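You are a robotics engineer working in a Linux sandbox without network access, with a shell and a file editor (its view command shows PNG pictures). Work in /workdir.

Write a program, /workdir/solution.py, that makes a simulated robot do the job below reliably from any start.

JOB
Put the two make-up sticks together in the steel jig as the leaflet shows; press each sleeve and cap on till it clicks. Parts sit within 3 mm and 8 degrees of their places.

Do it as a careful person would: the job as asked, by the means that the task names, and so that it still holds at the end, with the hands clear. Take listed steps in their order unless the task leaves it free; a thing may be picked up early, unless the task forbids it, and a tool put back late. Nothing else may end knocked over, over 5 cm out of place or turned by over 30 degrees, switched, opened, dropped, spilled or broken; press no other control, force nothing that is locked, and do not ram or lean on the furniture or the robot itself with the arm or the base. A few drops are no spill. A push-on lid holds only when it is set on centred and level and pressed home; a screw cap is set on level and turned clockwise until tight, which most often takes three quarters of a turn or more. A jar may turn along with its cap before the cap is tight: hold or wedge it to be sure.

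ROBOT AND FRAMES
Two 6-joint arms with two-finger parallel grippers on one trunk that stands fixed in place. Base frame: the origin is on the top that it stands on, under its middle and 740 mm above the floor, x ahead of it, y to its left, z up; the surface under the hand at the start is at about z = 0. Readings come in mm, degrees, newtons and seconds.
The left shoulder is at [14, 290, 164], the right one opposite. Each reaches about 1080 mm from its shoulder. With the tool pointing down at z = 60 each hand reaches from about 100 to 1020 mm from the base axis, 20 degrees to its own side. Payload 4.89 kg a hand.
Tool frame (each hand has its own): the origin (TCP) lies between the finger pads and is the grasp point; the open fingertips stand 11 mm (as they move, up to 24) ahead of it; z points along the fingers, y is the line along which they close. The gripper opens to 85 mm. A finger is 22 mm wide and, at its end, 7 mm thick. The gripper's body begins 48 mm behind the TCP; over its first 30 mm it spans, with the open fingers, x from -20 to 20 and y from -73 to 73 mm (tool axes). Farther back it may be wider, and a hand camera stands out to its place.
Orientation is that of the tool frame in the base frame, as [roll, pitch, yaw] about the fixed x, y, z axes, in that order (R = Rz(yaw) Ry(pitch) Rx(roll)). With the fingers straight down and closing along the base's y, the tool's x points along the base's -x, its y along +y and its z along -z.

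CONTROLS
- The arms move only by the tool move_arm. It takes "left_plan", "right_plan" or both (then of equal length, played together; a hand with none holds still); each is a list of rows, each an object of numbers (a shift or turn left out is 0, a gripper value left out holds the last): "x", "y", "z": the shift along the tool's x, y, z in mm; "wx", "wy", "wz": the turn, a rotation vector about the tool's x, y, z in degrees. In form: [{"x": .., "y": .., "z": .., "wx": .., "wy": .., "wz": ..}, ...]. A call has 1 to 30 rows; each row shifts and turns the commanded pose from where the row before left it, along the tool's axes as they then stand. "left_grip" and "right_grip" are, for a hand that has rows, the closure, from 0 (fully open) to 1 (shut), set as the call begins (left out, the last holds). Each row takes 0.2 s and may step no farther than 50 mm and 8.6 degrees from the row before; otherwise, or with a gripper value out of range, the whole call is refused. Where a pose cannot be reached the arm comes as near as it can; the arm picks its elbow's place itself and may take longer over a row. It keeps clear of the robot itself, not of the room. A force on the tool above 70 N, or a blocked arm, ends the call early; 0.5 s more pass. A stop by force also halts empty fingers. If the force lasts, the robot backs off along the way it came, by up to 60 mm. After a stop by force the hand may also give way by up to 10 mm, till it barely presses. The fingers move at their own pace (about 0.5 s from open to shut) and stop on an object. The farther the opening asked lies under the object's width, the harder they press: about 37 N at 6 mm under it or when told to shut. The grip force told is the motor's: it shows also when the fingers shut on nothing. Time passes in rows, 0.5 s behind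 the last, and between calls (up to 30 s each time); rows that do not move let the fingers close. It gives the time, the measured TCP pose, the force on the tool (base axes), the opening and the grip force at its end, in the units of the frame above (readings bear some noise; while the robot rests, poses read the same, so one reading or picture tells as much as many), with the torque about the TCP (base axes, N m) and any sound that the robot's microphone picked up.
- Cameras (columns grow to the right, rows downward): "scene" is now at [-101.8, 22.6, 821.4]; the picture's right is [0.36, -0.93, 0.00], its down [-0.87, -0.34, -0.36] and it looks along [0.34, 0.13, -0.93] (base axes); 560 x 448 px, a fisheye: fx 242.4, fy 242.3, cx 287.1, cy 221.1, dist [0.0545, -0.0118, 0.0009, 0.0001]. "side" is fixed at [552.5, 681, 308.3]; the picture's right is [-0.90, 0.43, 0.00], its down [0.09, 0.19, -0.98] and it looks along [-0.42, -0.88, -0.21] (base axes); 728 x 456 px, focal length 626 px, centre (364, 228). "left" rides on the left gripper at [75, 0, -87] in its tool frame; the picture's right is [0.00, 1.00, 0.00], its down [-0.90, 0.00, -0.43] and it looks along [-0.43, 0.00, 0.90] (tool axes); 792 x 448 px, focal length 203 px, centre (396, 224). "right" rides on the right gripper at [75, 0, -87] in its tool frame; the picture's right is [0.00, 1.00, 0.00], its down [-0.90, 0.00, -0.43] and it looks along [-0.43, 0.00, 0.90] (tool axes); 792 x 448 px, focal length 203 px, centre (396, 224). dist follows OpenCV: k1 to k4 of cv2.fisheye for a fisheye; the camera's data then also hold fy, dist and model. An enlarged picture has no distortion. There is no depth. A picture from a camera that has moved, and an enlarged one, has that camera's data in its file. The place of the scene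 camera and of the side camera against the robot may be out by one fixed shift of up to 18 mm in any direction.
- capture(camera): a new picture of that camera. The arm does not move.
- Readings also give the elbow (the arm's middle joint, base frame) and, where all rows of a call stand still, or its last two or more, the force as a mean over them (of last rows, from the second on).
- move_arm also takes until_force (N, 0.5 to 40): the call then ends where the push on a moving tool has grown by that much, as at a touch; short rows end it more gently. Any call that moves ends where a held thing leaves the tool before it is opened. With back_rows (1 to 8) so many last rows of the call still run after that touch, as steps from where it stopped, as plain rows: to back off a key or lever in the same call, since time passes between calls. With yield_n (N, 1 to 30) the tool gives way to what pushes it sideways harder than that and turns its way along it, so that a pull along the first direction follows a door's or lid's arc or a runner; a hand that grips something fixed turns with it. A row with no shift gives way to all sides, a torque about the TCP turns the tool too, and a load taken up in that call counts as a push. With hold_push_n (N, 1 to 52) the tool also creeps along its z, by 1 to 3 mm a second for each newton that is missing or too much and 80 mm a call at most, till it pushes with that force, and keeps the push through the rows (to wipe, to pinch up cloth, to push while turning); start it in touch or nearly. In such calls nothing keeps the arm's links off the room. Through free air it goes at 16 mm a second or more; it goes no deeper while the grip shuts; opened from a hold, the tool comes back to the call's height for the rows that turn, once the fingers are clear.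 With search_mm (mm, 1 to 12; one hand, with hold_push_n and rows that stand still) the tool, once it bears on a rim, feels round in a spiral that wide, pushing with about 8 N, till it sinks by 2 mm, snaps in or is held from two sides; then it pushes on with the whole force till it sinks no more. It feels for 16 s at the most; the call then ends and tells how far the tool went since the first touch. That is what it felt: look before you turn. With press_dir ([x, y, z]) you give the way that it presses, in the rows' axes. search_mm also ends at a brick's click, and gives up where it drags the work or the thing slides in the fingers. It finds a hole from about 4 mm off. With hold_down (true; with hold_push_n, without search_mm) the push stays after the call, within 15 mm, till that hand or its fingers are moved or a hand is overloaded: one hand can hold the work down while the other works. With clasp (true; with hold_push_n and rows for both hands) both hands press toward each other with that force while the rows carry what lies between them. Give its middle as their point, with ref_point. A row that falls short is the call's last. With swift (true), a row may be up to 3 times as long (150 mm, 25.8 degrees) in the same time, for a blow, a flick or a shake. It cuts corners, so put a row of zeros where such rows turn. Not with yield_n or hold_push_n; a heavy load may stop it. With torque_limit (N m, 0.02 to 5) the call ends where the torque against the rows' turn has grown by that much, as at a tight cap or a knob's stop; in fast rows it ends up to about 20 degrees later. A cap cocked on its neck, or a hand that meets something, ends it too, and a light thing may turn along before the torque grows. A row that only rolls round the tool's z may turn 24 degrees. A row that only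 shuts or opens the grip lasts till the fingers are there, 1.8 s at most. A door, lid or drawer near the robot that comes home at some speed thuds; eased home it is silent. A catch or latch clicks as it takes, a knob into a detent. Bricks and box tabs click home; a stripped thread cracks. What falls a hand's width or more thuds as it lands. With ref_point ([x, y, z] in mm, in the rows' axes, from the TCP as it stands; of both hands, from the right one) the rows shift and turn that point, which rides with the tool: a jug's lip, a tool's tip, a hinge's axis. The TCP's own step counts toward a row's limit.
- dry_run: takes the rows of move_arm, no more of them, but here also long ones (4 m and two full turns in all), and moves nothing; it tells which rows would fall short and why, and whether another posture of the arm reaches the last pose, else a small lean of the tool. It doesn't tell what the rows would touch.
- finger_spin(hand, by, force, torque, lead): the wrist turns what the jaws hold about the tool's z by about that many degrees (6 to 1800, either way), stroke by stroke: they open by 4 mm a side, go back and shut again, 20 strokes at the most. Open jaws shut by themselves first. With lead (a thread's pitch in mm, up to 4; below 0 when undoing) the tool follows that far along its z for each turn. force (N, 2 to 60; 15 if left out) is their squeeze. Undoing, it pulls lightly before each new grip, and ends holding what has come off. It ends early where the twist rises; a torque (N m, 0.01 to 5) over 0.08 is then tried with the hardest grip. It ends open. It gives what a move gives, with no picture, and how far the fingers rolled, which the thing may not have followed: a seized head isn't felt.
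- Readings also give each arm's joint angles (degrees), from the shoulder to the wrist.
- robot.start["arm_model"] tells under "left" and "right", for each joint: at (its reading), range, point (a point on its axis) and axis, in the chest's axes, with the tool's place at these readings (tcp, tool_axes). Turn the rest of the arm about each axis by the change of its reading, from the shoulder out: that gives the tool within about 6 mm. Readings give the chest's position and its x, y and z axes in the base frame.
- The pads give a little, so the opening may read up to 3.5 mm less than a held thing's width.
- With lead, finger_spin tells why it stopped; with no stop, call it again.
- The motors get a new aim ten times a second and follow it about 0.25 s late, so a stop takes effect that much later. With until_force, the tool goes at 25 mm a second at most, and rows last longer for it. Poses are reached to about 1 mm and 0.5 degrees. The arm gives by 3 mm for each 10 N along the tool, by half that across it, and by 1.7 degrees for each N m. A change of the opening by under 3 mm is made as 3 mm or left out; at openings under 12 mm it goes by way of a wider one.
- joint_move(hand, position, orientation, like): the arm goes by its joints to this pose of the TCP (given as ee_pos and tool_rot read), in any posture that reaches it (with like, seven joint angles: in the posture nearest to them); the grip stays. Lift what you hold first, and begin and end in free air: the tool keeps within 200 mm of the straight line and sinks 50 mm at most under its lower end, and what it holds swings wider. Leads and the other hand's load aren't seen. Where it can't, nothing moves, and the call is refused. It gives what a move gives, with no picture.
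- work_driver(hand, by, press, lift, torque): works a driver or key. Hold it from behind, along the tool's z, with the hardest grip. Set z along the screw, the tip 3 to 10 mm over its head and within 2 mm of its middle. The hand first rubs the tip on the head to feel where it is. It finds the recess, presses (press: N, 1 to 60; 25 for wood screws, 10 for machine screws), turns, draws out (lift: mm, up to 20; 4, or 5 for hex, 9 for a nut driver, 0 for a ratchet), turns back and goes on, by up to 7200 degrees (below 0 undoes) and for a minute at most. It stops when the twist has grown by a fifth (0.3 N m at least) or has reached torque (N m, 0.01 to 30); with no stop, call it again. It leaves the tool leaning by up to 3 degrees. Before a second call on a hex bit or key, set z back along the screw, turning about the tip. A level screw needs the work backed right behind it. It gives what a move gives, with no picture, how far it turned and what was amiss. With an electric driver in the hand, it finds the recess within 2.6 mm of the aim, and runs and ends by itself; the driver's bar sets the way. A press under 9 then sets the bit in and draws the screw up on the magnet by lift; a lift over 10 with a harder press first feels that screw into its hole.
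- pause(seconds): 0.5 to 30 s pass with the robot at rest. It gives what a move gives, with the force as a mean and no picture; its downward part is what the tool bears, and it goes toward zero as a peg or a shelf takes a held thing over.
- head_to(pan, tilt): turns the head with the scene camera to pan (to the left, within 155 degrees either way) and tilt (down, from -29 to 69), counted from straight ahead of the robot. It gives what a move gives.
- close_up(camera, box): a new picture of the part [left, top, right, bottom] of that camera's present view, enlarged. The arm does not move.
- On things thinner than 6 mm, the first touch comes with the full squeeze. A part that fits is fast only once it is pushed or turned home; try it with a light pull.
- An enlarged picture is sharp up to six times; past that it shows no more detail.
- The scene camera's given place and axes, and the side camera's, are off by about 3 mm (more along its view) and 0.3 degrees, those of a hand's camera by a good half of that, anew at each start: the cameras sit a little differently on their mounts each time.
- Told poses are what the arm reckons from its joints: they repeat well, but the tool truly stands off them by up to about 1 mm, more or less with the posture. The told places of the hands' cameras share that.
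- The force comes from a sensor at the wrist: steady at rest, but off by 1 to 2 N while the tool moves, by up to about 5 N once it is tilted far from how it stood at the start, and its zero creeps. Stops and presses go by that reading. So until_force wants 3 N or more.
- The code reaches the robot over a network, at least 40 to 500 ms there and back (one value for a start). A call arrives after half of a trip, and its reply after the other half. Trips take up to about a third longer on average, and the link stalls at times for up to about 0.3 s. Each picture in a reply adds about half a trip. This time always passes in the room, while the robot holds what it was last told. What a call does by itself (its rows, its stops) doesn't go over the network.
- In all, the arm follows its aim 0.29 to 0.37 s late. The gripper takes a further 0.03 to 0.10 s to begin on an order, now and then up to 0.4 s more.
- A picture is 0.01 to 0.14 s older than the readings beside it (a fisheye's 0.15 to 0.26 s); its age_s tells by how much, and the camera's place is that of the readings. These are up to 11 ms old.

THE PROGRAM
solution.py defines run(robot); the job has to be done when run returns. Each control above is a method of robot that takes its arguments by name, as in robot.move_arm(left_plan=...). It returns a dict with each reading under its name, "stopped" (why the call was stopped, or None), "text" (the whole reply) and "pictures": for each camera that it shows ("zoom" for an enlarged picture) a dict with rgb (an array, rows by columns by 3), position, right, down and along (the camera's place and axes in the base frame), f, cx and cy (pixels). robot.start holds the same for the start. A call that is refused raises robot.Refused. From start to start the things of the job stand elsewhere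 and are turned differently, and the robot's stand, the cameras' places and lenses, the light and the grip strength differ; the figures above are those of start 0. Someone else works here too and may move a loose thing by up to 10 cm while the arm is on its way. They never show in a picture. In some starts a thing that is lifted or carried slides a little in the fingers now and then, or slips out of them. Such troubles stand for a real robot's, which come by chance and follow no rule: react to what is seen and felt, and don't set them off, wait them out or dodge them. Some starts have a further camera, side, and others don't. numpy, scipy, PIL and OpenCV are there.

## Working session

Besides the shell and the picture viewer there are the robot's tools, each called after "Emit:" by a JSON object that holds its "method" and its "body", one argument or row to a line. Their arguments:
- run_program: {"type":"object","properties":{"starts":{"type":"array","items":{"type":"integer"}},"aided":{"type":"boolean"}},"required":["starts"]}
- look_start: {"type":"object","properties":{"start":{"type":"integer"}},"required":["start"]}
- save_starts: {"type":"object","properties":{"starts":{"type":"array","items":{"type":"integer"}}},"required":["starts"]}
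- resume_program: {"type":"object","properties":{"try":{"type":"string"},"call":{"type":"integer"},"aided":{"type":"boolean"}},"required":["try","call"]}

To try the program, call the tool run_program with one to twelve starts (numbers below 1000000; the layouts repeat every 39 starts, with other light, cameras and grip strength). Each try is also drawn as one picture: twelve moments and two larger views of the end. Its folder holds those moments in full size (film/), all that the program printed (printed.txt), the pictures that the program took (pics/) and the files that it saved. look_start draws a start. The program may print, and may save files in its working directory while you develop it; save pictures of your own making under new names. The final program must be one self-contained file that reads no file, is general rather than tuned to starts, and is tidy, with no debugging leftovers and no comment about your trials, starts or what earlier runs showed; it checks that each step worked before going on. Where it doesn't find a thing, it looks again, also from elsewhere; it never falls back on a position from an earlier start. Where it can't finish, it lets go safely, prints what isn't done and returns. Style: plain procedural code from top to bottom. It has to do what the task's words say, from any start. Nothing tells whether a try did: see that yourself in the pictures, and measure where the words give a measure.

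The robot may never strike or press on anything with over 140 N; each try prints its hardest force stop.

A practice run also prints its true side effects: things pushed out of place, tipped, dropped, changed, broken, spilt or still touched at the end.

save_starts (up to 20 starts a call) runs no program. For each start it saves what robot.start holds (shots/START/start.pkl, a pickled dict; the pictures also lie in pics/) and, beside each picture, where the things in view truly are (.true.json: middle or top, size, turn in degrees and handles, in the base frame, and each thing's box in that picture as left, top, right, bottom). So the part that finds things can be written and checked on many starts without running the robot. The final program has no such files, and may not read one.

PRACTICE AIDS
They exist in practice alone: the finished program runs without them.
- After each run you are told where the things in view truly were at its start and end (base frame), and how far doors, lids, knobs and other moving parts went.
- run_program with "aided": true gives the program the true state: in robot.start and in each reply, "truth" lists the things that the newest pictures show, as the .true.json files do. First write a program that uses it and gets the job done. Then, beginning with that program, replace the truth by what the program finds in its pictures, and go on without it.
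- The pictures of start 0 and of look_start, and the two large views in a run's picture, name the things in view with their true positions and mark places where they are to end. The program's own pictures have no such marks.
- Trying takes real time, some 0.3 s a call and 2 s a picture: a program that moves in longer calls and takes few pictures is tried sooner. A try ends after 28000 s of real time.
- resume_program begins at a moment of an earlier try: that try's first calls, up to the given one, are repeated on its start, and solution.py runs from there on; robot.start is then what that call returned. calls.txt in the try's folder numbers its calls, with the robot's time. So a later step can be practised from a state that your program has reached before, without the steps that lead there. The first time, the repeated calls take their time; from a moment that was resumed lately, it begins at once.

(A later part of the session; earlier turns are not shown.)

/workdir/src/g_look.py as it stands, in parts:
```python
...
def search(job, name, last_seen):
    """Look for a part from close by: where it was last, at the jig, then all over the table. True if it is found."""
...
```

View /tmp/m1.png

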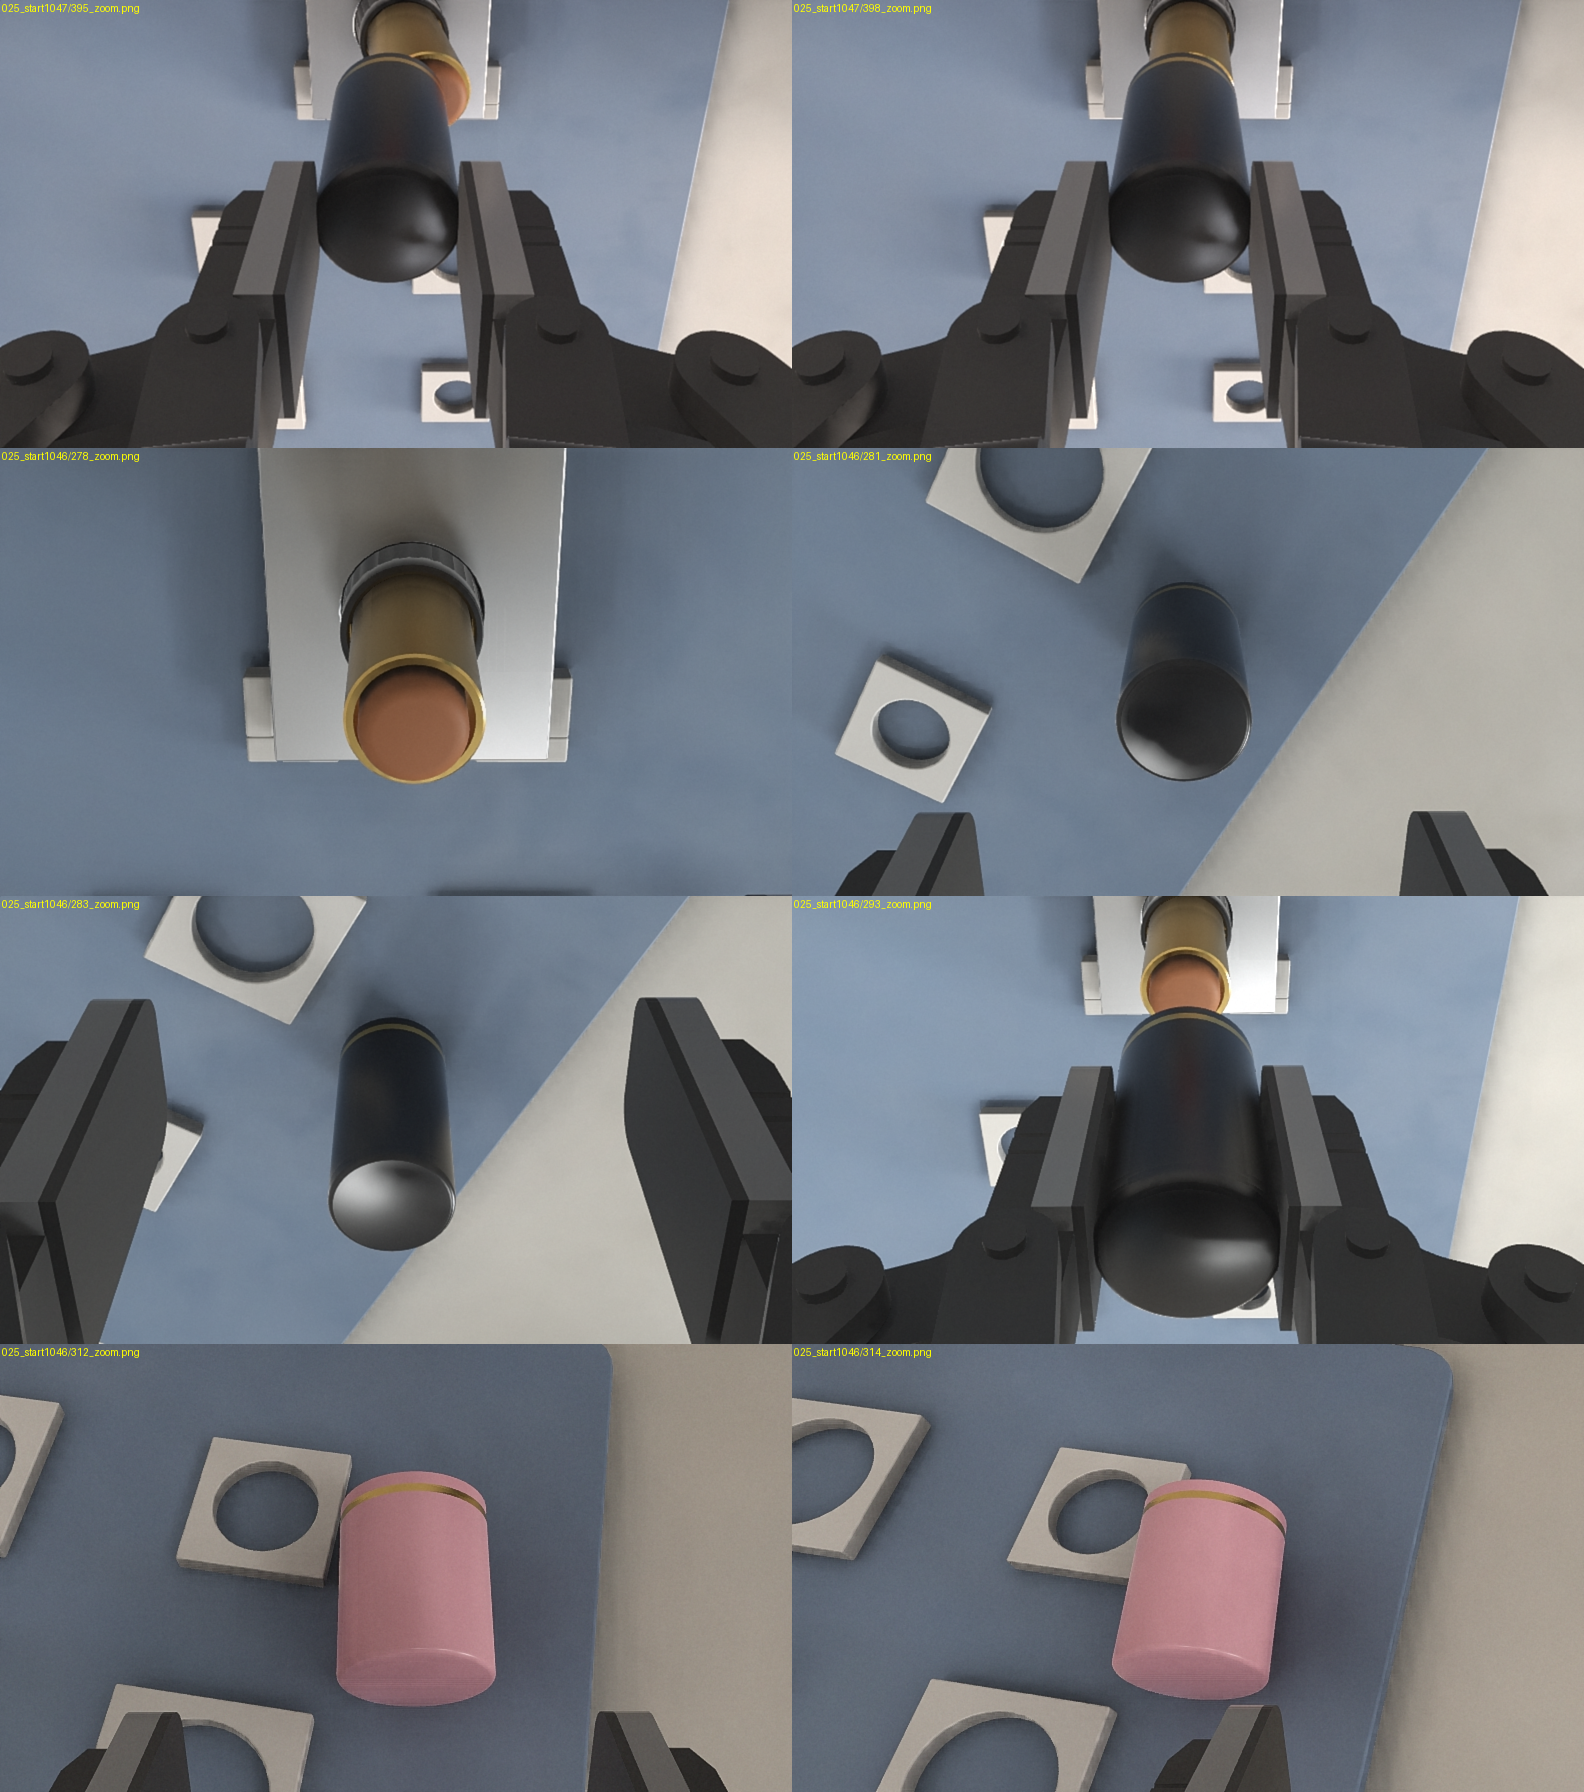

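```bash
cd /workdir && cat src/b_arm.py
```

```text
# ---------------------------------------------------------------- geometry


def unit(v):
    v = np.asarray(v, float)
    return v / np.maximum(np.linalg.norm(v, axis=-1, keepdims=True), 1e-9)


def dot(a, b):
    return np.sum(a * b, axis=-1)


def level(azimuth):
    """Horizontal unit vectors at these azimuths (radians)."""
    return np.stack([np.cos(azimuth), np.sin(azimuth), np.zeros_like(azimuth)], -1)


def square_to(axis):
    """Two unit vectors square to the axis and to each other; the first is level."""
    first = np.cross(UP, axis)
    first = unit(first) if np.linalg.norm(first) > 1e-3 else np.array([0.0, 1.0, 0.0])
    return first, np.cross(axis, first)


def tool_axes(z, x):
    """The tool's axes (as columns) with its fingers along z and its camera toward x."""
    z = unit(z)
    y = unit(np.cross(z, x))
    return np.stack([np.cross(y, z), y, np.broadcast_to(z, y.shape)], -1)


def on_board(job, points):
    """Base-frame places in the board's own axes."""
    return (np.asarray(points)[..., :2] - job.board) @ job.board_axes


def at_the_jig(job, points, reach):
    return np.all(np.abs(on_board(job, points) - JIG_ON_BOARD) < JIG_HALF + reach, -1)


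def from_board(job, xy, z):
    xy = job.board + np.asarray(xy) @ job.board_axes.T
    return np.concatenate([xy, np.full(xy.shape[:-1] + (1,), z)], -1)


# ---------------------------------------------------------------- the arms

UPPER_ARM, FOREARM, WRIST_ASIDE, WRIST_AHEAD, TOOL_LENGTH = 425.0, 392.0, 134.0, 100.0, 242.0
JOINT_LOW = np.radians([-165, -90, 8, -60, 20, -170])
JOINT_HIGH = np.radians([165, 107, 155, 268, 160, 170])
CAMERA_AT, CAMERA_ALONG = np.array([75.0, 0.0, -87.2]), np.array([-0.4303, 0.0, 0.9027])


def joints_for(job, hand, p, R):
    """Joint angles (elbow up) for tool poses, and whether each pose is within reach."""
    side = HANDS[hand]
    z = R[..., 2]
    wrist = p - TOOL_LENGTH * z - job.shoulder[hand]
    span = np.hypot(wrist[..., 0], wrist[..., 1])
    pan = np.arctan2(wrist[..., 1], wrist[..., 0]) + side * np.arcsin(np.minimum(WRIST_ASIDE / span, 1))
    ahead, across = level(pan), level(pan + np.pi / 2)
    link = unit(np.cross(z, across))
    out = dot(wrist - WRIST_AHEAD * link, ahead)
    up = wrist[..., 2] - WRIST_AHEAD * link[..., 2]
    bend = (out ** 2 + up ** 2 - UPPER_ARM ** 2 - FOREARM ** 2) / (2 * UPPER_ARM * FOREARM)
    elbow = np.arccos(np.clip(bend, -1, 1))
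    lean = np.arctan2(out, up) - np.arctan2(FOREARM * np.sin(elbow), UPPER_ARM + FOREARM * np.cos(elbow))
    pitch = lean + elbow + np.arctan2(link[..., 2], dot(link, ahead))
    swing = np.pi / 2 + np.arcsin(np.clip(side * dot(z, across), -1, 1))
    roll = -side * np.arctan2(dot(np.cross(R[..., 0], link), z), -dot(R[..., 0], link))
    q = np.stack([-side * pan, lean, elbow, pitch, swing, roll], -1)
    return q, (span > WRIST_ASIDE) & (leeway(q) > 0)


def leeway(q):
    """How many degrees the joint nearest to its limit has left."""
    return np.degrees(np.minimum(q - JOINT_LOW, JOINT_HIGH - q).min(-1))


def arm_at(job, hand, q):
    """The tool's pose at these joint angles, and the links as (from, to, radius)."""
    side = HANDS[hand]
    pan, lean, elbow, pitch, swing, roll = (q[..., i, None] for i in range(6))
    ahead, across = level(-side * pan[..., 0]), level(np.pi / 2 - side * pan[..., 0])
    inward = -side * across
    shoulder = job.shoulder[hand] + 0 * ahead
    joint = shoulder + UPPER_ARM * (np.sin(lean) * ahead + np.cos(lean) * UP)
    wrist = joint + FOREARM * (np.sin(lean + elbow) * ahead + np.cos(lean + elbow) * UP)
    link = np.cos(pitch - lean - elbow) * ahead + np.sin(pitch - lean - elbow) * UP
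    z = np.sin(swing) * np.cross(across, link) + np.cos(swing) * inward
    x = -np.cos(roll) * link + side * np.sin(roll) * np.cross(z, link)
    corner = wrist + WRIST_ASIDE * inward
    centre = corner + WRIST_AHEAD * link
    links = [(shoulder, shoulder + 145 * inward, 64),
             (shoulder + 138 * inward, joint + 138 * inward, 54),
             (joint, joint + 145 * inward, 64),
             (joint, wrist, 48),
             (wrist - 15 * inward, corner, 46),
             (corner - 15 * link, centre, 46),
             (centre - 15 * z, centre + 110 * z, 42)]
    return centre + TOOL_LENGTH * z, np.stack([x, np.cross(z, x), z], -1), links


def other_hand(hand):
    return "left" if hand == "right" else "right"


def hands_nearest(place):
    return sorted(HANDS, key=lambda hand: -HANDS[hand] * place[1])


def parked(hand):
    """The tool pose at which a hand is out of the other's way and overlooks the table."""
    return np.array([380.0, 236.0 * HANDS[hand], 600.0]), tool_axes(-UP, [-1.0, 0.0, 0.0])


def tool_pose(job, hand):
    return (np.array(job.now[hand + "_ee_pos"], float),
            Rotation.from_euler("xyz", job.now[hand + "_tool_rot"], degrees=True).as_matrix())


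def present_joints(job, hand):
    return np.radians(np.delete(job.now[hand + "_joint angles"], 2))


def tip_reach(opening):
    """How far the fingertips stand ahead of the TCP at this opening."""
    return float(np.interp(opening, [17, 25, 34, 42, 51, 68, 85], [24.7, 24.4, 23.5, 22.5, 21.1, 17.2, 11.3]))


def gripper_balls(opening):
    """The gripper as balls (x, y, z, radius) in the tool frame; the fingertips are points."""
    tip, gap = tip_reach(opening), opening / 2
    balls = [(0, 0, -62, 22), (0, 0, -115, 40), (79, 0, -98, 24), (50, 0, -112, 14),
             (-44, 0, -90, 21), (-44, 0, -112, 21)]
    for s in (-1, 1):
        balls += [(x, s * (gap + y), tip, 0) for x in (-11, -4, 4, 11) for y in (0, 7)]
        balls += [(x, s * (gap + y), tip - z, 0) for x in (-11, 11) for y in (0, 7) for z in (8, 16, 26, 37)]
        balls += [(x, s * (gap + 14), tip - z, 0) for x in (-7, 7) for z in (9, 22, 34)]
        for t in (0.0, 0.33, 0.66, 1.0):
            y, z = (1 - t) * (gap + 23) + t * 61, (1 - t) * (tip - 50) - t * 80
            balls += [(x, s * y, z, 10) for x in (-9, 9)]
        balls += [(x, s * (gap + 5), tip - 47, 8) for x in (-12, 12)] + [(0, s * 24, -80, 22)]
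    return np.array(balls, float)


def spread_balls(links):
    """Balls along capsules: their centres and radii."""
    t = np.linspace(0, 1, 6)[:, None]
    centres = [a[..., None, :] * (1 - t) + b[..., None, :] * t for a, b, _ in links]
    return np.concatenate(centres, -2), np.repeat([r for _, _, r in links], len(t))


# ---------------------------------------------------------------- room to move


def to_capsule(points, a, b, radius):
    t = np.clip(dot(points - a, b - a) / dot(b - a, b - a), 0, 1)
    return np.linalg.norm(points - a - t[..., None] * (b - a), axis=-1) - radius


def to_cylinder(points, centre, axis, radius, length):
    along = (points - centre) @ axis
    out = np.sqrt(np.maximum(dot(points - centre, points - centre) - along ** 2, 0)) - radius
    beyond = np.abs(along) - length / 2
    return np.hypot(np.maximum(out, 0), np.maximum(beyond, 0)) + np.minimum(np.maximum(out, beyond), 0)


def to_block(xy, z, half, top):
    out = np.abs(xy) - half
    a, b, c = out[..., 0], out[..., 1], z - top
    outside = np.sqrt(np.maximum(a, 0) ** 2 + np.maximum(b, 0) ** 2 + np.maximum(c, 0) ** 2)
    return outside + np.minimum(np.maximum(np.maximum(a, b), c), 0)


def to_furniture(job, points, wider=0.0):
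    """Distance to what parts can rest on: table, board, nests and jig, each taken so much wider."""
    xy, z = on_board(job, points), points[..., 2]
    gap = np.minimum(z, to_block(xy, z, BOARD_HALF + wider, BOARD_TOP))
    gap = np.minimum(gap, to_block(xy - JIG_ON_BOARD, z, JIG_HALF + wider, JIG_TOP))
    gap = np.minimum(gap, to_block(xy - JIG_ON_BOARD, z, JIG_HALF + 7 + wider, NEST_TOP))
    for x, y, half in NESTS:
        gap = np.minimum(gap, to_block(xy - (x, y), z, half + wider, NEST_TOP))
    return gap


def to_backdrop(job, points):
    """Distance to the walls and to the space behind the board and all parts, in which the leaning leaflet stands."""
    xy, z = on_board(job, points), points[..., 2]
    foot = max([BOARD_HALF[0] + 8] + [on_board(job, centre)[0] + 12 for centre, _ in job.poses.values()])
    before = (foot - xy[..., 0]) * np.cos(LEAFLET_LEAN) + z * np.sin(LEAFLET_LEAN)
    leaflet = np.maximum(np.maximum(before, z - 270), np.abs(xy[..., 1]) - BOARD_HALF[1])
    return np.minimum(leaflet, np.minimum(WALL_AHEAD - xy[..., 0], xy[..., 1] + WALL_RIGHT))


def to_stands(job, points):
    """Distance to the mast of the head and to the feet of the arms."""
    gap = np.minimum(to_cylinder(points, np.array([0.0, 0, 48]), UP, 48, 96),
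                     to_capsule(points, np.array([-50.0, 0, 85]), np.array([45.0, 0, 85]), 30))
    gap = np.minimum(gap, to_capsule(points, np.array([0.0, 0, 90]), np.array([-160.0, 0, 800]), 24))
    for shoulder in job.shoulder.values():
        gap = np.minimum(gap, to_cylinder(points, shoulder * (1, 1, 0), UP, 76, 50))
        gap = np.minimum(gap, to_cylinder(points, shoulder * (1, 1, 0), UP, 64, 460))
    return gap


def to_parts(job, points, skip=None):
    gap = np.full(points.shape[:-1], np.inf)
    for name, (centre, axis) in job.poses.items():
        if name != skip:
            gap = np.minimum(gap, to_cylinder(points, centre, axis, PARTS[name].radius, PARTS[name].length))
    return gap


def room_for(job, hand, q, other_q, opening, skip=None):
    """How much room (mm) the arm has to spare at each set of joint angles; below zero where it does not fit."""
    p, R, links = arm_at(job, hand, q)
    balls = gripper_balls(opening)
    tool = p[:, None] + balls[:, :3] @ R.transpose(0, 2, 1)
    bulk = balls[:, 3] > 0
    arm, radii = spread_balls(links[2:])
    points = np.concatenate([tool[:, bulk], arm], 1)
    radii = np.concatenate([balls[bulk, 3], radii + 8])
    gap = np.minimum(to_backdrop(job, points), to_stands(job, points) - 10)
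    gap = np.minimum(gap, np.minimum(to_parts(job, points, skip), to_furniture(job, points)) - 5)
    other_p, other_R, other_links = arm_at(job, other_hand(hand), other_q)
    for a, b, radius in other_links + [(other_p - 90 * other_R[:, 2], other_p - 50 * other_R[:, 2], 100)]:
        gap = np.minimum(gap, to_capsule(points, a, b, radius + 15))
    outer = np.r_[0:bulk.sum(), len(radii) - 12:len(radii)]
    for a, b, radius in links[:2]:
        gap[:, outer] = np.minimum(gap[:, outer], to_capsule(points[:, outer], a[:, None], b[:, None], radius + 10))
    tips = tool[:, ~bulk]
    tip_gap = np.minimum(to_parts(job, tips, skip) - 2, np.minimum(to_backdrop(job, tips), to_stands(job, tips) - 8))
    wrist_out = dot(p - TOOL_LENGTH * R[..., 2] - job.shoulder[hand], level(-HANDS[hand] * q[:, 0])) - 100
    spare = np.min([(gap - radii).min(1), tip_gap.min(1), wrist_out], 0)
    above = to_furniture(job, tips, 1.5).min(1) - 1.5
    snug = to_furniture(job, tips, 5).min(1) < 1.5
    return np.minimum(spare, np.where(above < 0, above, np.where(snug, 1, np.inf)))


def room_at(job, hand, p, R, opening, skip=None):
    """The same for tool poses, with the other arm parked; far below zero for those that are out of reach."""
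    q, reached = joints_for(job, hand, np.reshape(p, (-1, 3)), np.reshape(R, (-1, 3, 3)))
    room = np.full(len(q), -99.0)
    if reached.any():
        other_q = joints_for(job, other_hand(hand), *parked(other_hand(hand)))[0]
        room[reached] = room_for(job, hand, q[reached], other_q, opening, skip)
    return room


def room_for_load(job, p, R):
    """How much room the held part has to spare at each tool pose, with some allowed for a slide in the fingers."""
    grip, part = job.held, PARTS[job.held.name]
    core = grip.centre + np.linspace(-0.5, 0.5, 5)[:, None] * part.length * grip.axis
    points = p[:, None] + core @ np.swapaxes(R, -1, -2)
    gaps = [to_furniture(job, points), to_parts(job, points), to_stands(job, points), to_backdrop(job, points)]
    return np.min(gaps, (0, 2)) - part.radius - 4


# ---------------------------------------------------------------- moving

CLEAR_HEIGHT, CARRY_STEP = 135.0, 16.0


def rows_through(p, R, places, turns):
    rows = []
    for next_p, next_R in zip(places, turns):
        shift = R.T @ (next_p - p)
        turn = Rotation.from_matrix(R.T @ next_R).as_rotvec(degrees=True)
        rows.append(dict(zip(("x", "y", "z", "wx", "wy", "wz"), map(float, (*shift, *turn)))))
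        p, R = next_p, next_R
    return rows


def play(job, hand, rows, **options):
    """Run the rows, keeping the readings and what was heard; True if nothing stopped them."""
    for i in range(0, len(rows), 30):
        try:
            job.now = job.robot.move_arm(**{hand + "_plan": rows[i:i + 30]}, **options)
        except job.robot.Refused as refusal:
            print("A move was refused:", refusal)
            return False
        job.heard += [line for line in job.now["text"].splitlines() if line.startswith("heard")]
        dbg_call(job)  #DBG
        if job.now["stopped"]:
            return False
    return True


def slide(job, hand, p, R=None, step=25.0, **options):
    """Move the tool in a straight line; True if nothing stopped it."""
    from_p, from_R = tool_pose(job, hand)
    turn = Rotation.from_matrix(from_R.T @ (from_R if R is None else R)).as_rotvec()
    count = int(np.ceil(max(np.linalg.norm(p - from_p) / step, np.degrees(np.linalg.norm(turn)) / 6, 1)))
    t = np.arange(1, count + 1)[:, None] / count
    turns = from_R @ Rotation.from_rotvec(t * turn).as_matrix()
    return play(job, hand, rows_through(from_p, from_R, from_p + t * (p - from_p), turns), **options)


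def set_opening(job, hand, opening):
    play(job, hand, [{}], **{hand + "_grip": float(np.clip(1 - opening / 85, 0, 1))})
    return job.now[hand + "_width"]


def joint_path(job, hand, stations):
    """Joint angles, a row apart, along straight joint moves through the stations."""
    path = [stations[:1]]
    for a, b in zip(stations, stations[1:]):
        p, R, _ = arm_at(job, hand, np.linspace(a, b, 21))
        turns = Rotation.from_matrix(R[:-1].transpose(0, 2, 1) @ R[1:]).magnitude()
        step, turn = (CARRY_STEP, 6) if job.held else (40, 7.5)
        fastest = max(np.linalg.norm(np.diff(p, axis=0), axis=1).max() / step, np.degrees(turns.max()) / turn)
        path.append(np.linspace(a, b, int(np.ceil(20 * fastest)) + 2)[1:])
    return np.concatenate(path)


def low_paths(job, hand, p, R):
    """Joint angles, a row apart, for carrying a part to this pose; first those from which it cannot fall far."""
    from_p = tool_pose(job, hand)[0]
    dice, low, count = np.random.default_rng(0), min(from_p[2], p[2]), 400
    aside, short = dice.choice([0, 55, 80], (2, count, 1)) * level(dice.uniform(0, 2 * np.pi, (2, count)))
    ways = np.stack(np.broadcast_arrays(from_p, from_p + aside, p + short, p + 0.7 * short, p), 1)
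    ways[:, 1:3, 2] = low + dice.choice([0, 0, 10, 20, 40], (count, 1))
    ways[:, 3, 2] = np.maximum(ways[:, 2, 2], p[2])
    ways = np.unique(ways, axis=0)
    legs = np.linalg.norm(np.diff(ways, axis=1), axis=2)
    heights = (ways[:, 1:, 2] + ways[:, :-1, 2]) / 2 - low
    swing = np.array([present_joints(job, hand), joints_for(job, hand, p, R)[0]])
    turns = arm_at(job, hand, np.linspace(*swing, 21))[1]
    turn_rows = 20 * np.degrees(Rotation.from_matrix(turns[:-1].transpose(0, 2, 1) @ turns[1:]).magnitude().max()) / 6
    for i in np.argsort(dot(legs, 1 + (heights / 25) ** 2)):
        counts = np.ceil(np.maximum(legs[i] / CARRY_STEP, (0, turn_rows, 0, 0))).astype(int)
        stages = [np.r_[np.linspace(leg, leg + 1, n + 1)[1:], leg + 1] for leg, n in enumerate(counts) if n]
        stages = np.concatenate([[0.0], *stages])
        places = np.transpose([np.interp(stages, range(5), ways[i, :, axis]) for axis in range(3)])
        turns = arm_at(job, hand, swing[0] + np.clip(stages - 1, 0, 1)[:, None] * (swing[1] - swing[0]))[1]
        q, reached = joints_for(job, hand, places, turns)
        if reached.all() and np.abs(np.diff(q, axis=0)).max(initial=0) < 0.25:
            yield q


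def detours(job, hand, p, R):
    """Stations (joint angles) by way of which the tool might get to this pose, the plainest first."""
    from_p, from_R = tool_pose(job, hand)
    start, goal = present_joints(job, hand), joints_for(job, hand, p, R)[0]
    yield []
    for height in min(from_p[2], p[2]) + np.array([15, 30, 45, 60, 80, 110, 150, 200]):
        yield [joints_for(job, hand, np.r_[a[:2], height], turn)[0] for a, turn in ((from_p, from_R), (p, R))
               if height > a[2]]
    dice = np.random.default_rng(0)
    for count in range(150):
        place = job.shoulder[hand] * (1, 0.4, 0) + (260, 0, 260) + dice.uniform(-1, 1, 3) * (110, 220, 110)
        station = joints_for(job, hand, place, tool_axes(-UP, [-1.0, 0, 0]))[0]
        station[5] = dice.choice([start[5], goal[5], (start[5] + goal[5]) / 2])
        away, back = dice.normal(0, 0.3, (2, 6))
        yield [station] if count < 24 else [[start + away, station], [station, goal + back]][count % 2]


def stays_clear(room):
    """Whether there is a fair margin all along a path, or hardly less room than at one of its ends."""
    return room.min() > min(room[0] - 2, room[-1] - 2, 8)


def find_path(job, hand, p, R):
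    """Tool poses along a clear path to this pose, or None. An empty hand keeps well above the table."""
    goal, reached = joints_for(job, hand, p, R)
    start, other_q = present_joints(job, hand), present_joints(job, other_hand(hand))
    paths = (joint_path(job, hand, np.array([start, *way, goal])) for way in detours(job, hand, p, R)
             if all(leeway(station) > 0 for station in way))
    for q in itertools.chain(low_paths(job, hand, p, R) if job.held else [], paths) if reached else []:
        places, turns, _ = arm_at(job, hand, q)
        if (stays_clear(room_for_load(job, places, turns) if job.held else places[:, 2] - 125)
                and stays_clear(room_for(job, hand, q, other_q, job.now[hand + "_width"]))):
            if job.held: dbg(job, "carry", job.held.name, len(q), "rows; low end z", (places[:, 2] + (turns @ job.held.centre)[:, 2] - np.abs((turns @ job.held.axis)[:, 2]) * PARTS[job.held.name].length / 2)[::3].round().astype(int).tolist())  #DBG
            return places[1:], turns[1:]
    return None


def travel(job, hand, p, R):
    """Take the tool through free air to this pose; True if it got there."""
    path = find_path(job, hand, p, R)
    if path is None: dbg(job, "FAIL no path", hand, p, R[:, 2], np.degrees(present_joints(job, hand)))  #DBG
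    if path is None or not play(job, hand, rows_through(*tool_pose(job, hand), *path)):
        return False
    now_p, now_R = tool_pose(job, hand)
    if np.linalg.norm(now_p - p) >= 5: dbg(job, "FAIL fell short", hand, now_p - p, job.now[hand + "_ft_force"], np.degrees(present_joints(job, hand)))  #DBG
    return np.linalg.norm(now_p - p) < 5 and Rotation.from_matrix(now_R.T @ R).magnitude() < 0.04


def rise(job, hand):
    """Lift the tool straight up till it is clear of all that may be on the table."""
    p, _ = tool_pose(job, hand)
    return p[2] > CLEAR_HEIGHT - 5 or slide(job, hand, np.r_[p[:2], CLEAR_HEIGHT])


def park(job, hand):
    p, R = parked(hand)
    return np.linalg.norm(tool_pose(job, hand)[0] - p) < 5 or (rise(job, hand) and travel(job, hand, p, R))


def work_with(job, hand):
    """Make room for this hand by parking the other."""
    job.hand = hand
    return park(job, other_hand(hand))
```

```bash
cd /workdir && cat src/c_cam.py && sed -n '/^def climb/,/^def [a-z_]*(/p' src/e_fit.py && grep -n "^def " src/e_fit.py src/f_find.py src/g_look.py src/h_plan.py && sed -n '/^def upright_fit/,/^def [a-z_]*(/p' src/g_look.py && sed -n '/^def look(/,/^def [a-z_]*(/p' src/g_look.py; cat tv.py; cat build.sh; cat ed.py
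```

```text
# ---------------------------------------------------------------- cameras


def project(view, points):
    """Pixel places (column, row) of points in a pinhole picture."""
    d = np.asarray(points) - view["position"]
    depth = np.maximum(d @ view["along"], 1.0)
    return np.stack([view["cx"] - 0.5 + view["f"] * (d @ view["right"]) / depth,
                     view["cy"] - 0.5 + view["f"] * (d @ view["down"]) / depth], -1)


def rays(view, pixels):
    x = (np.asarray(pixels, float) + 0.5 - (view["cx"], view["cy"])) / view["f"]
    return unit(view["along"] + x[..., :1] * view["right"] + x[..., 1:] * view["down"])


def at_height(view, pixels, z):
    """The points at height z that these pixels show."""
    ray = rays(view, pixels)
    return view["position"] + ray * ((z - view["position"][2]) / np.minimum(ray[..., 2:], -1e-3))


def on_hand(job, hand, picture):
    """A hand camera's picture, placed by the tool's pose so that what it shows is known relative to the tool."""
    p, R = tool_pose(job, hand)
    return dict(picture, position=p + R @ CAMERA_AT, right=R[:, 1], down=R @ np.cross(CAMERA_ALONG, (0, 1, 0)),
                along=R @ CAMERA_ALONG)


def hand_view(job, hand):
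    return on_hand(job, hand, job.robot.start["pictures"][hand])


def enlarge(job, hand, box):
    height, width = job.robot.start["pictures"][hand]["rgb"].shape[:2]
    box = np.clip(np.round(box), 0, [width, height] * 2)
    job.ncall += 1  #DBG
    reply = job.robot.close_up(camera=hand, box=[int(v) for v in box])
    job.truth = reply.get("truth", [])  #DBG
    return on_hand(job, hand, reply["pictures"]["zoom"])


def close_view(job, hand, point, half):
    """An enlarged picture that shows everything within `half` mm of the point."""
    view = hand_view(job, hand)
    ray = point - view["position"]
    reach = half * view["f"] * np.linalg.norm(ray) / (ray @ view["along"]) ** 2
    middle = np.clip(project(view, point), 0, view["rgb"].shape[1::-1])
    return enlarge(job, hand, np.r_[middle - reach, middle + reach])


def table_view(job, hand):
    """An enlarged picture of this hand's half of the table."""
    near = 35 - job.board[0]
    corners = [from_board(job, (x, HANDS[hand] * y), z)
               for x in (near, BOARD_HALF[0] + 25) for y in (-130, 470) for z in (0, 56)]
    pixels = project(hand_view(job, hand), corners)
    return enlarge(job, hand, np.r_[pixels.min(0), pixels.max(0)])
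def climb(score, states, spread, rounds=14, brood=20):
    """Improve each state (a row of numbers) by trying random changes of shrinking size; gives scores too."""
    dice = np.random.default_rng(0)
    rows = np.arange(len(states))
    for shrink in np.geomspace(1, 0.12, rounds):
        changes = dice.normal(size=(len(states), brood, states.shape[1])) * spread * shrink
        changes[:, 0] = 0
        tried = states[:, None] + changes * dice.choice([0.4, 1.0], (len(states), brood, 1))
        scores = score(tried.reshape(-1, states.shape[1])).reshape(len(states), brood)
        states = tried[rows, scores.argmax(1)]
    return states, scores.max(1)
src/e_fit.py:13:def ramp(x, low, high):
src/e_fit.py:17:def study(view, board_colour):
src/e_fit.py:34:def blurred(view, layer, blur):
src/e_fit.py:41:def pieces(curves):
src/e_fit.py:48:def edge_along(view, middles, normals, lengths, blur):
src/e_fit.py:56:def contrast_along(view, colour, middles, normals, blur):
src/e_fit.py:62:def likeness(view, part, centres, axes, blur, sunk=0.0):
src/e_fit.py:118:def misfit_with_support(job, part, centres, axes):
src/e_fit.py:130:def climb(score, states, spread, rounds=14, brood=20):
src/f_find.py:8:def pixels_per_mm(view, point):
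src/f_find.py:12:def shows(view, point, margin):
src/f_find.py:18:def sightings(job, views, colour):
src/f_find.py:35:def resting_guesses(job, part, view, pixel):
src/f_find.py:56:def resting_fit(job, views, name, sighting):
src/f_find.py:84:def opens_toward(view, part, centre, axis):
src/f_find.py:101:def overlap(name, pose, other, other_pose):
src/f_find.py:109:def colour_of(name):
src/f_find.py:113:def parts_of_colour(job, views, colour, seen):
src/g_look.py:6:def look(job, hand, point, half, without_fingers=True):
src/g_look.py:23:def jig_curves(view, middles, turns, sides):
src/g_look.py:33:def fit_jig(job, view, sides, reach):
src/g_look.py:53:def upright_fit(view, name, centre, ways, spreads, sunk=0.0):
src/g_look.py:70:def settled(job, view, name, centre, axis):
src/g_look.py:83:def board_from_above(job, hand):
src/g_look.py:95:def find_board(job):
src/g_look.py:122:def survey(job):
src/g_look.py:137:def look_twice(job, hand, place, axis, half):
src/g_look.py:153:def look_for(job, hand, name, place, axis, half):
src/g_look.py:175:def search(job, name, last_seen):
src/h_plan.py:8:def fitting(job, grip, p, R):
src/h_plan.py:17:def clear_way(job, grip, p, R):
src/h_plan.py:24:def grips_along(name, centre, axis, leans):
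src/h_plan.py:52:def grips_by_the_ends(name, centre, axis):
src/h_plan.py:66:def at_rest(grip, axes):
src/h_plan.py:73:def can_rest(grip, centres, axes):
src/h_plan.py:81:def rest_for(job, grip):
src/h_plan.py:112:def stands_free(job, name):
src/h_plan.py:119:def grips_for(job, name):
src/h_plan.py:155:def within_reach(job, grip):
src/h_plan.py:169:def choose_grip(job, name):
src/h_plan.py:178:def refitted(job, grip):
def upright_fit(view, name, centre, ways, spreads, sunk=0.0):
    """The score and the centre of an upright part that is likely to be off by `spreads` mm along `ways`."""
    scale = pixels_per_mm(view, centre)

    def score(shifts, blur_mm, caution=0.09):
        axes, blur = np.tile(UP, (len(shifts), 1)), max(round(blur_mm * scale, 1), 1.0)
        return (likeness(view, PARTS[name], centre + shifts @ ways, axes, blur, sunk)
                - caution * np.sum((shifts / spreads) ** 2, 1))

    shifts = np.array(list(itertools.product(*(np.arange(-2 * s, 2 * s + 0.1) for s in spreads))))
    shifts = shifts[np.argsort(-score(shifts, 0.6))[:12]]
    for blur_mm, size in ((0.3, 0.5), (0.15, 0.2)):
        shifts, scores = climb(lambda s: score(s, blur_mm), shifts, size, rounds=8)
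    best = shifts[scores.argmax()]
    return score(best[None], 0.3, 0)[0], centre + best @ ways


def settled(job, view, name, centre, axis):
def look(job, hand, point, half, without_fingers=True):
    """A studied close picture of the place, with the hand's own fingers blanked out if asked."""
    view = study(close_view(job, hand, point, half), job.colour[hand])
    if without_fingers:
        p, R = tool_pose(job, hand)
        balls = gripper_balls(job.now[hand + "_width"])
        free = np.ones(view["rgb"].shape[:2], np.uint8)
        for side in (-1, 1):
            finger = balls[(side * balls[:, 1] > 0) & (balls[:, 2] > -50)]
            corners = finger[:, None, :3] + (finger[:, None, 3:] + 2.5) * np.r_[np.eye(3), -np.eye(3)]
            pixels = project(view, p + corners.reshape(-1, 3) @ R.T)
            cv2.fillConvexPoly(free, cv2.convexHull(pixels.astype(np.int32)), 0)
        view["gradients"] *= free[..., None]
        view["colours"]["black"] *= free
    return view


def jig_curves(view, middles, turns, sides):
from solution import *
import dv,glob,json,time
from mont import mont
def shortname(n):
    for k in PARTS:
        a,b=k.split()
        if a in n and b in n: return k
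def draw(img,view,name,c,a,col=(0,255,0)):
    part=PARTS[name]; u,v=square_to(a); t=np.linspace(0,2*np.pi,40)[:,None]
    for low,high,r,*_ in part.sections:
        for h,cc in ((low,col),(high,(255,255,0) if high==part.length else col)):
            P=project(view,c+a*(h-part.length/2)+r*(np.cos(t)*u+np.sin(t)*v))
            cv2.polylines(img,[np.round(P*16).astype('i4')],False,cc,1,cv2.LINE_AA,4)
def dataset(d):
    L=json.load(open(d+'/log.json')); T={shortname(k) or k:t for k,t in L['T'].items()}
    B={h:board_in(dv.load(glob.glob(d+f'/pics/00[1-9]_{h}.png')[0])) for h in HANDS}
    job=Record(board=np.array(T['blue work board']['centre'][:2],float),board_axes=np.eye(2),poses={},shoulder={h:np.array([60.,420*s,164]) for h,s in HANDS.items()})
    return L['log'],T,B,job,sorted(glob.glob(d+'/pics/*zoom.png'))
import pickle
def restore(path):
    """path: runs/NNN_startK/fNNN_xxx.pkl -> job, raw view (with rgb), hand"""
    import os
    st,v=pickle.load(open(path,'rb')); d=os.path.dirname(path)
    job=Record(**st); job.misses=0; job.held=None; job.dbg=[]; job.dice=np.random.default_rng(0); job.heard=[]
    best=None
    for f in glob.glob(d+'/pics/*zoom.json'):
        j=json.load(open(f)); e=np.linalg.norm(np.array(j['position'])-v['position'])+abs(j['cx']-v['cx'])+abs(j['f']-v['f'])+0.01*abs(int(os.path.basename(f)[:3])-job.ncall)
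        if best is None or e<best[0]: best=(e,f)
    v['rgb']=dv.load(best[1][:-5]+'.png')['rgb']
    hand=min(HANDS,key=lambda h:np.linalg.norm(np.array(job.now[h+'_ee_pos'])-v['position']))
    return job,v,hand
import solution
solution.dbg=lambda job,*a:print('   ',*a)
solution.dbg_save=lambda job,tag,view,img:SHOTS.append(img)
SHOTS=[]
def offline(path):
    job,v,hand=restore(path)
    v=on_hand(job,hand,v)
    solution.close_view=lambda *a:dict(v)
    return job,v,hand
#!/bin/bash
# ./build.sh [extra files]  -> solution.py with debug lines ; ./build.sh final -> without
cd /workdir
if [ "$1" = final ]; then cat src/[a-y]_*.py | grep -v '#DBG$' > solution.py; else cat src/[a-y]_*.py dev_tail.py "$@" > solution.py; fi
python3 -c "import ast;ast.parse(open('solution.py').read())"
def sub(path, old, new):
    path='/workdir/'+path
    s=open(path).read(); assert s.count(old)==1,(path,old,s.count(old)); open(path,'w').write(s.replace(old,new))
def between(path, a, b, new):
    path='/workdir/'+path
    s=open(path).read(); i=s.index(a); j=s.index(b,i+1) if b else len(s); open(path,'w').write(s[:i]+new+s[j:])
```

```bash
cd /workdir && cat lg.sh; ls runs/022_start7; grep -h " held " runs/0{14,15,16,17,18,19,20,21,22}_start*/log.txt 2>/dev/null | python3 -c "
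import sys,re
n=0
for l in sys.stdin:
    m=re.search(r'held (\w+ \w+) ([\d.]+) shift \[([^\]]*)\] true (.*) grip \[([^\]]*)\]',l)
    if not m: continue
    n+=1
    sh=[float(x) for x in m.group(3).replace(',',' ').split()]
    if abs(sh[2])>3 or float(m.group(2))<0.62: print(l.strip()[:200])
print(n)
"
```

```text
#!/bin/bash
# lg.sh RUN_startK [from_call [to_call]]
grep -v ' pic ' runs/$1/log.txt | sed 's/stopped in row [0-9]* ([a-z]* hand)://; s/ the force on the to[a-z ]* \[\]/ touch/; s/np.float64//g' | awk -v a=${2:-0} -v b=${3:-9999} '{c=substr($2,2)+0; if (c>=a && c<=b) print}' | grep -v '! *touch$' | cut -c1-${W:-190}
calls.txt
f001_jig.jpg
f001_jig.pkl
f002_jig.jpg
f002_jig.pkl
f003_survey.jpg
f003_survey.pkl
f004_survey.jpg
f004_survey.pkl
f005_a_slim_sleeve.jpg
f005_a_slim_sleeve.pkl
f006_b_slim_sleeve.jpg
f006_b_slim_sleeve.pkl
f007_a_black_base.jpg
f007_a_black_base.pkl
f008_b_black_base.jpg
f008_b_black_base.pkl
f009_jig.jpg
f009_jig.pkl
f010_a_black_base.jpg
f010_a_black_base.pkl
f011_b_black_base.jpg
f011_b_black_base.pkl
f012_held_black_base.jpg
f012_held_black_base.pkl
f013_jig.jpg
f013_jig.pkl
f014_a_pink_base.jpg
f014_a_pink_base.pkl
f015_b_pink_base.jpg
f015_b_pink_base.pkl
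f016_held_pink_base.jpg
f016_held_pink_base.pkl
f017_stack_black_base.jpg
f017_stack_black_base.pkl
f018_a_foundation_refill.jpg
f018_a_foundation_refill.pkl
f019_b_foundation_refill.jpg
f019_b_foundation_refill.pkl
f020_held_foundation_refill.jpg
f020_held_foundation_refill.pkl
f021_stack_pink_base.jpg
f021_stack_pink_base.pkl
f022_a_blush_refill.jpg
f022_a_blush_refill.pkl
f023_b_blush_refill.jpg
f023_b_blush_refill.pkl
f024_held_blush_refill.jpg
f024_held_blush_refill.pkl
f025_stack_foundation_refill.jpg
f025_stack_foundation_refill.pkl
f026_a_slim_sleeve.jpg
f026_a_slim_sleeve.pkl
f027_b_slim_sleeve.jpg
f027_b_slim_sleeve.pkl
f028_held_slim_sleeve.jpg
f028_held_slim_sleeve.pkl
f029_stack_blush_refill.jpg
f029_stack_blush_refill.pkl
f030_a_wide_sleeve.jpg
f030_a_wide_sleeve.pkl
f031_b_wide_sleeve.jpg
f031_b_wide_sleeve.pkl
f032_held_wide_sleeve.jpg
f032_held_wide_sleeve.pkl
f033_a_black_cap.jpg
f033_a_black_cap.pkl
f034_b_black_cap.jpg
f034_b_black_cap.pkl
f035_stack_slim_sleeve.jpg
f035_stack_slim_sleeve.pkl
f036_a_black_cap.jpg
f036_a_black_cap.pkl
f037_b_black_cap.jpg
f037_b_black_cap.pkl
f038_held_black_cap.jpg
f038_held_black_cap.pkl
f039_a_pink_cap.jpg
f039_a_pink_cap.pkl
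f040_b_pink_cap.jpg
f040_b_pink_cap.pkl
f041_a_pink_cap.jpg
f041_a_pink_cap.pkl
f042_b_pink_cap.jpg
f042_b_pink_cap.pkl
f043_stack_wide_sleeve.jpg
f043_stack_wide_sleeve.pkl
f044_a_pink_cap.jpg
f044_a_pink_cap.pkl
f045_b_pink_cap.jpg
f045_b_pink_cap.pkl
f046_held_pink_cap.jpg
f046_held_pink_cap.pkl
f047_held_pink_cap.jpg
f047_held_pink_cap.pkl
f048_stack_black_cap.jpg
f048_stack_black_cap.pkl
f049_stack_pink_cap.jpg
f049_stack_pink_cap.pkl
film
film.png
log.txt
pics
printed.txt
solution.py
267.0 c126 held blush refill 1.80 shift [ 0.93 -1.11 11.01] true ([0.3, 0.6, 28.9], 0) grip [ 0.38  0.   16.56]
357.8 c170 held slim sleeve 1.35 shift [ 1.   -0.18 -3.15] true ([0.0, 0.4, 16.9], 179) grip [ 0.34 -0.   17.43]
588.9 c278 held black cap 1.20 shift [ 2.05 -0.31 -3.58] true ([0.1, 0.3, 16.8], 0) grip [ 0.24 -0.   16.7 ]
613.0 c284 held black cap 1.16 shift [ 2.19 -0.25 -3.72] true ([-0.4, 0.4, 16.8], 0) grip [ 0.24 -0.   16.7 ]
687.3 c312 held black cap 1.16 shift [ 2.3  -0.25 -3.18] true ([0.5, 0.1, 15.4], 0) grip [ 0.4   0.   15.78]
707.5 c318 held black cap 1.17 shift [ 2.25 -0.24 -3.1 ] true ([0.9, -0.3, 15.5], 0) grip [ 0.4   0.   15.78]
784.1 c346 held black cap 1.20 shift [ 1.93 -0.3  -3.48] true ([0.4, 0.0, 16.7], 1) grip [ 0.27 -0.   16.65]
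799.5 c352 held black cap 1.18 shift [ 1.9  -0.25 -3.44] true ([-0.3, -0.2, 16.6], 0) grip [ 0.27 -0.   16.65]
867.5 c380 held black cap 1.16 shift [ 2.19 -0.25 -3.11] true ([-0.2, -0.1, 15.8], 0) grip [-0.17 -0.   15.83]
988.5 c425 held black cap 1.12 shift [ 1.9  -0.28 -4.25] true ([-0.5, 0.0, 16.0], 0) grip [ 0.31  0.   16.56]
1010.8 c431 held black cap 1.17 shift [ 1.85 -0.26 -4.27] true ([-0.9, 0.4, 15.5], 1) grip [ 0.31  0.   16.56]
1099.6 c467 held black cap 1.14 shift [ 1.97 -0.32 -3.04] true ([0.4, 0.2, 16.2], 0) grip [ 0.27 -0.   16.06]
1133.2 c475 held black cap 1.16 shift [ 2.53 -0.32 -3.78] true ([-0.2, 0.5, 16.0], 1) grip [ 0.27 -0.   16.06]
1212.8 c504 held black cap 1.19 shift [ 1.88 -0.22 -3.21] true ([-0.6, -0.0, 16.3], 0) grip [ 0.16 -0.   16.07]
1230.2 c510 held black cap 1.15 shift [ 2.1  -0.24 -3.46] true ([0.1, 0.7, 15.9], 1) grip [ 0.16 -0.   16.07]
1302.5 c538 held black cap 1.21 shift [ 2.05 -0.27 -3.41] true ([-0.1, -0.2, 16.1], 0) grip [ 0.16 -0.   16.37]
1326.0 c544 held black cap 1.20 shift [ 2.   -0.27 -3.34] true ([0.2, 0.7, 15.9], 0) grip [ 0.16 -0.   16.37]
1401.5 c572 held black cap 1.14 shift [ 2.04 -0.29 -3.28] true ([0.4, 0.4, 15.8], 0) grip [ 0.43 -0.   16.24]
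1425.9 c579 held black cap 1.19 shift [ 2.24 -0.31 -3.54] true ([0.3, -0.3, 15.5], 0) grip [ 0.43 -0.   16.24]
1517.4 c618 held black cap 1.15 shift [ 2.04 -0.25 -4.7 ] true ([1.2, -0.3, 14.4], 0) grip [ 1.09 -0.   15.97]
1545.2 c625 held black cap 1.17 shift [ 1.89 -0.25 -4.53] true ([0.7, 0.3, 14.9], 0) grip [ 1.09 -0.   15.97]
1617.7 c653 held black cap 1.18 shift [ 2.03 -0.25 -3.32] true ([0.4, -0.4, 15.9], 0) grip [-0.13  0.   15.98]
1646.2 c660 held black cap 1.15 shift [ 1.98 -0.23 -3.26] true ([-0.1, 0.1, 15.6], 0) grip [-0.13  0.   15.98]
1722.0 c689 held black cap 1.19 shift [ 1.91 -0.28 -4.04] true ([-0.5, -0.5, 15.9], 0) grip [ 0.13 -0.   16.49]
1749.2 c695 held black cap 1.23 shift [ 1.9  -0.25 -4.05] true ([-0.3, -0.4, 15.8], 0) grip [ 0.13 -0.   16.49]
1825.0 c724 held black cap 1.20 shift [ 1.68 -0.26 -3.27] true ([-0.1, -0.3, 16.6], 0) grip [-0.01  0.   16.57]
1844.9 c730 held black cap 1.24 shift [ 1.58 -0.25 -4.47] true ([0.2, 0.7, 14.7], 0) grip [-0.01  0.   16.57]
1942.6 c769 held black cap 1.19 shift [ 2.03 -0.2  -3.21] true ([-0.4, 0.5, 16.4], 0) grip [-0.24 -0.   16.63]
1963.4 c775 held black cap 1.17 shift [ 2.1  -0.21 -3.32] true ([-0.5, 0.8, 16.9], 0) grip [-0.24 -0.   16.63]
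2032.1 c803 held black cap 1.12 shift [ 2.66 -0.26 -6.23] true ([0.3, -0.1, 13.7], 1) grip [ 0.26  0.   15.9 ]
2056.9 c809 held black cap 1.14 shift [ 2.54 -0.22 -6.17] true ([0.3, 0.8, 12.9], 1) grip [ 0.26  0.   15.9 ]
2157.0 c844 held black cap 1.21 shift [ 1.76 -0.24 -3.04] true ([0.5, 0.2, 16.0], 0) grip [ 0.37  0.   16.12]
2224.1 c872 held black cap 1.18 shift [ 2.49 -0.24 -3.18] true ([1.2, 0.2, 15.4], 0) grip [ 0.22  0.   15.95]
2359.7 c919 held black cap 1.19 shift [ 2.31 -0.28 -3.6 ] true ([0.2, -0.2, 16.1], 1) grip [ 0.07  0.   16.21]
2379.7 c925 held black cap 1.20 shift [ 2.22 -0.28 -3.48] true ([0.1, 0.7, 15.7], 0) grip [ 0.07  0.   16.21]
2451.4 c953 held black cap 1.15 shift [ 2.23 -0.27 -3.67] true ([0.2, -0.2, 16.2], 0) grip [ 0.47 -0.   17.17]
2479.4 c960 held black cap 1.19 shift [ 2.23 -0.29 -3.69] true ([0.3, 0.5, 16.7], 0) grip [ 0.47 -0.   17.17]
2639.6 c1022 held black cap 1.18 shift [ 2.25 -0.29 -3.66] true ([0.7, 0.2, 15.7], 0) grip [ 0.94 -0.   16.43]
2667.8 c1029 held black cap 1.18 shift [ 2.33 -0.28 -3.75] true ([0.5, -0.2, 16.6], 0) grip [ 0.94 -0.   16.43]
3046.2 c1202 held pink cap 1.49 shift [ 2.27 -0.29 -3.06] true ([0.4, -0.0, 20.1], 1) grip [-0.11 -0.   20.09]
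3064.5 c1208 held pink cap 1.42 shift [ 2.61 -0.31 -3.53] true ([0.0, -0.0, 19.7], 1) grip [-0.11 -0.   20.09]
3252.3 c1288 held pink cap 1.46 shift [ 2.26 -0.32 -3.11] true ([1.0, -0.2, 19.1], 0) grip [ 0.53 -0.   19.19]
65.4 c31  held black base 1.16 shift [-1.37  2.05  3.51] true ([-1.5, 0.1, 25.0], 1) grip [ 0.37  0.   25.25]
178.4 c92  held pink base 1.51 shift [-2.15  2.06  4.75] true ([-1.1, -0.1, 23.3], 0) grip [ 0.26  0.   23.56]
427.0 c238 held wide sleeve 1.55 shift [-2.3   2.16  5.2 ] true ([-1.0, 0.3, 20.7], 0) grip [ 0.42 -0.   20.21]
626.6 c332 held pink cap 1.29 shift [ 1.19 -2.33 -6.28] true ([-0.4, 0.2, 14.5], 1) grip [ 0.2   0.   18.88]
329
```

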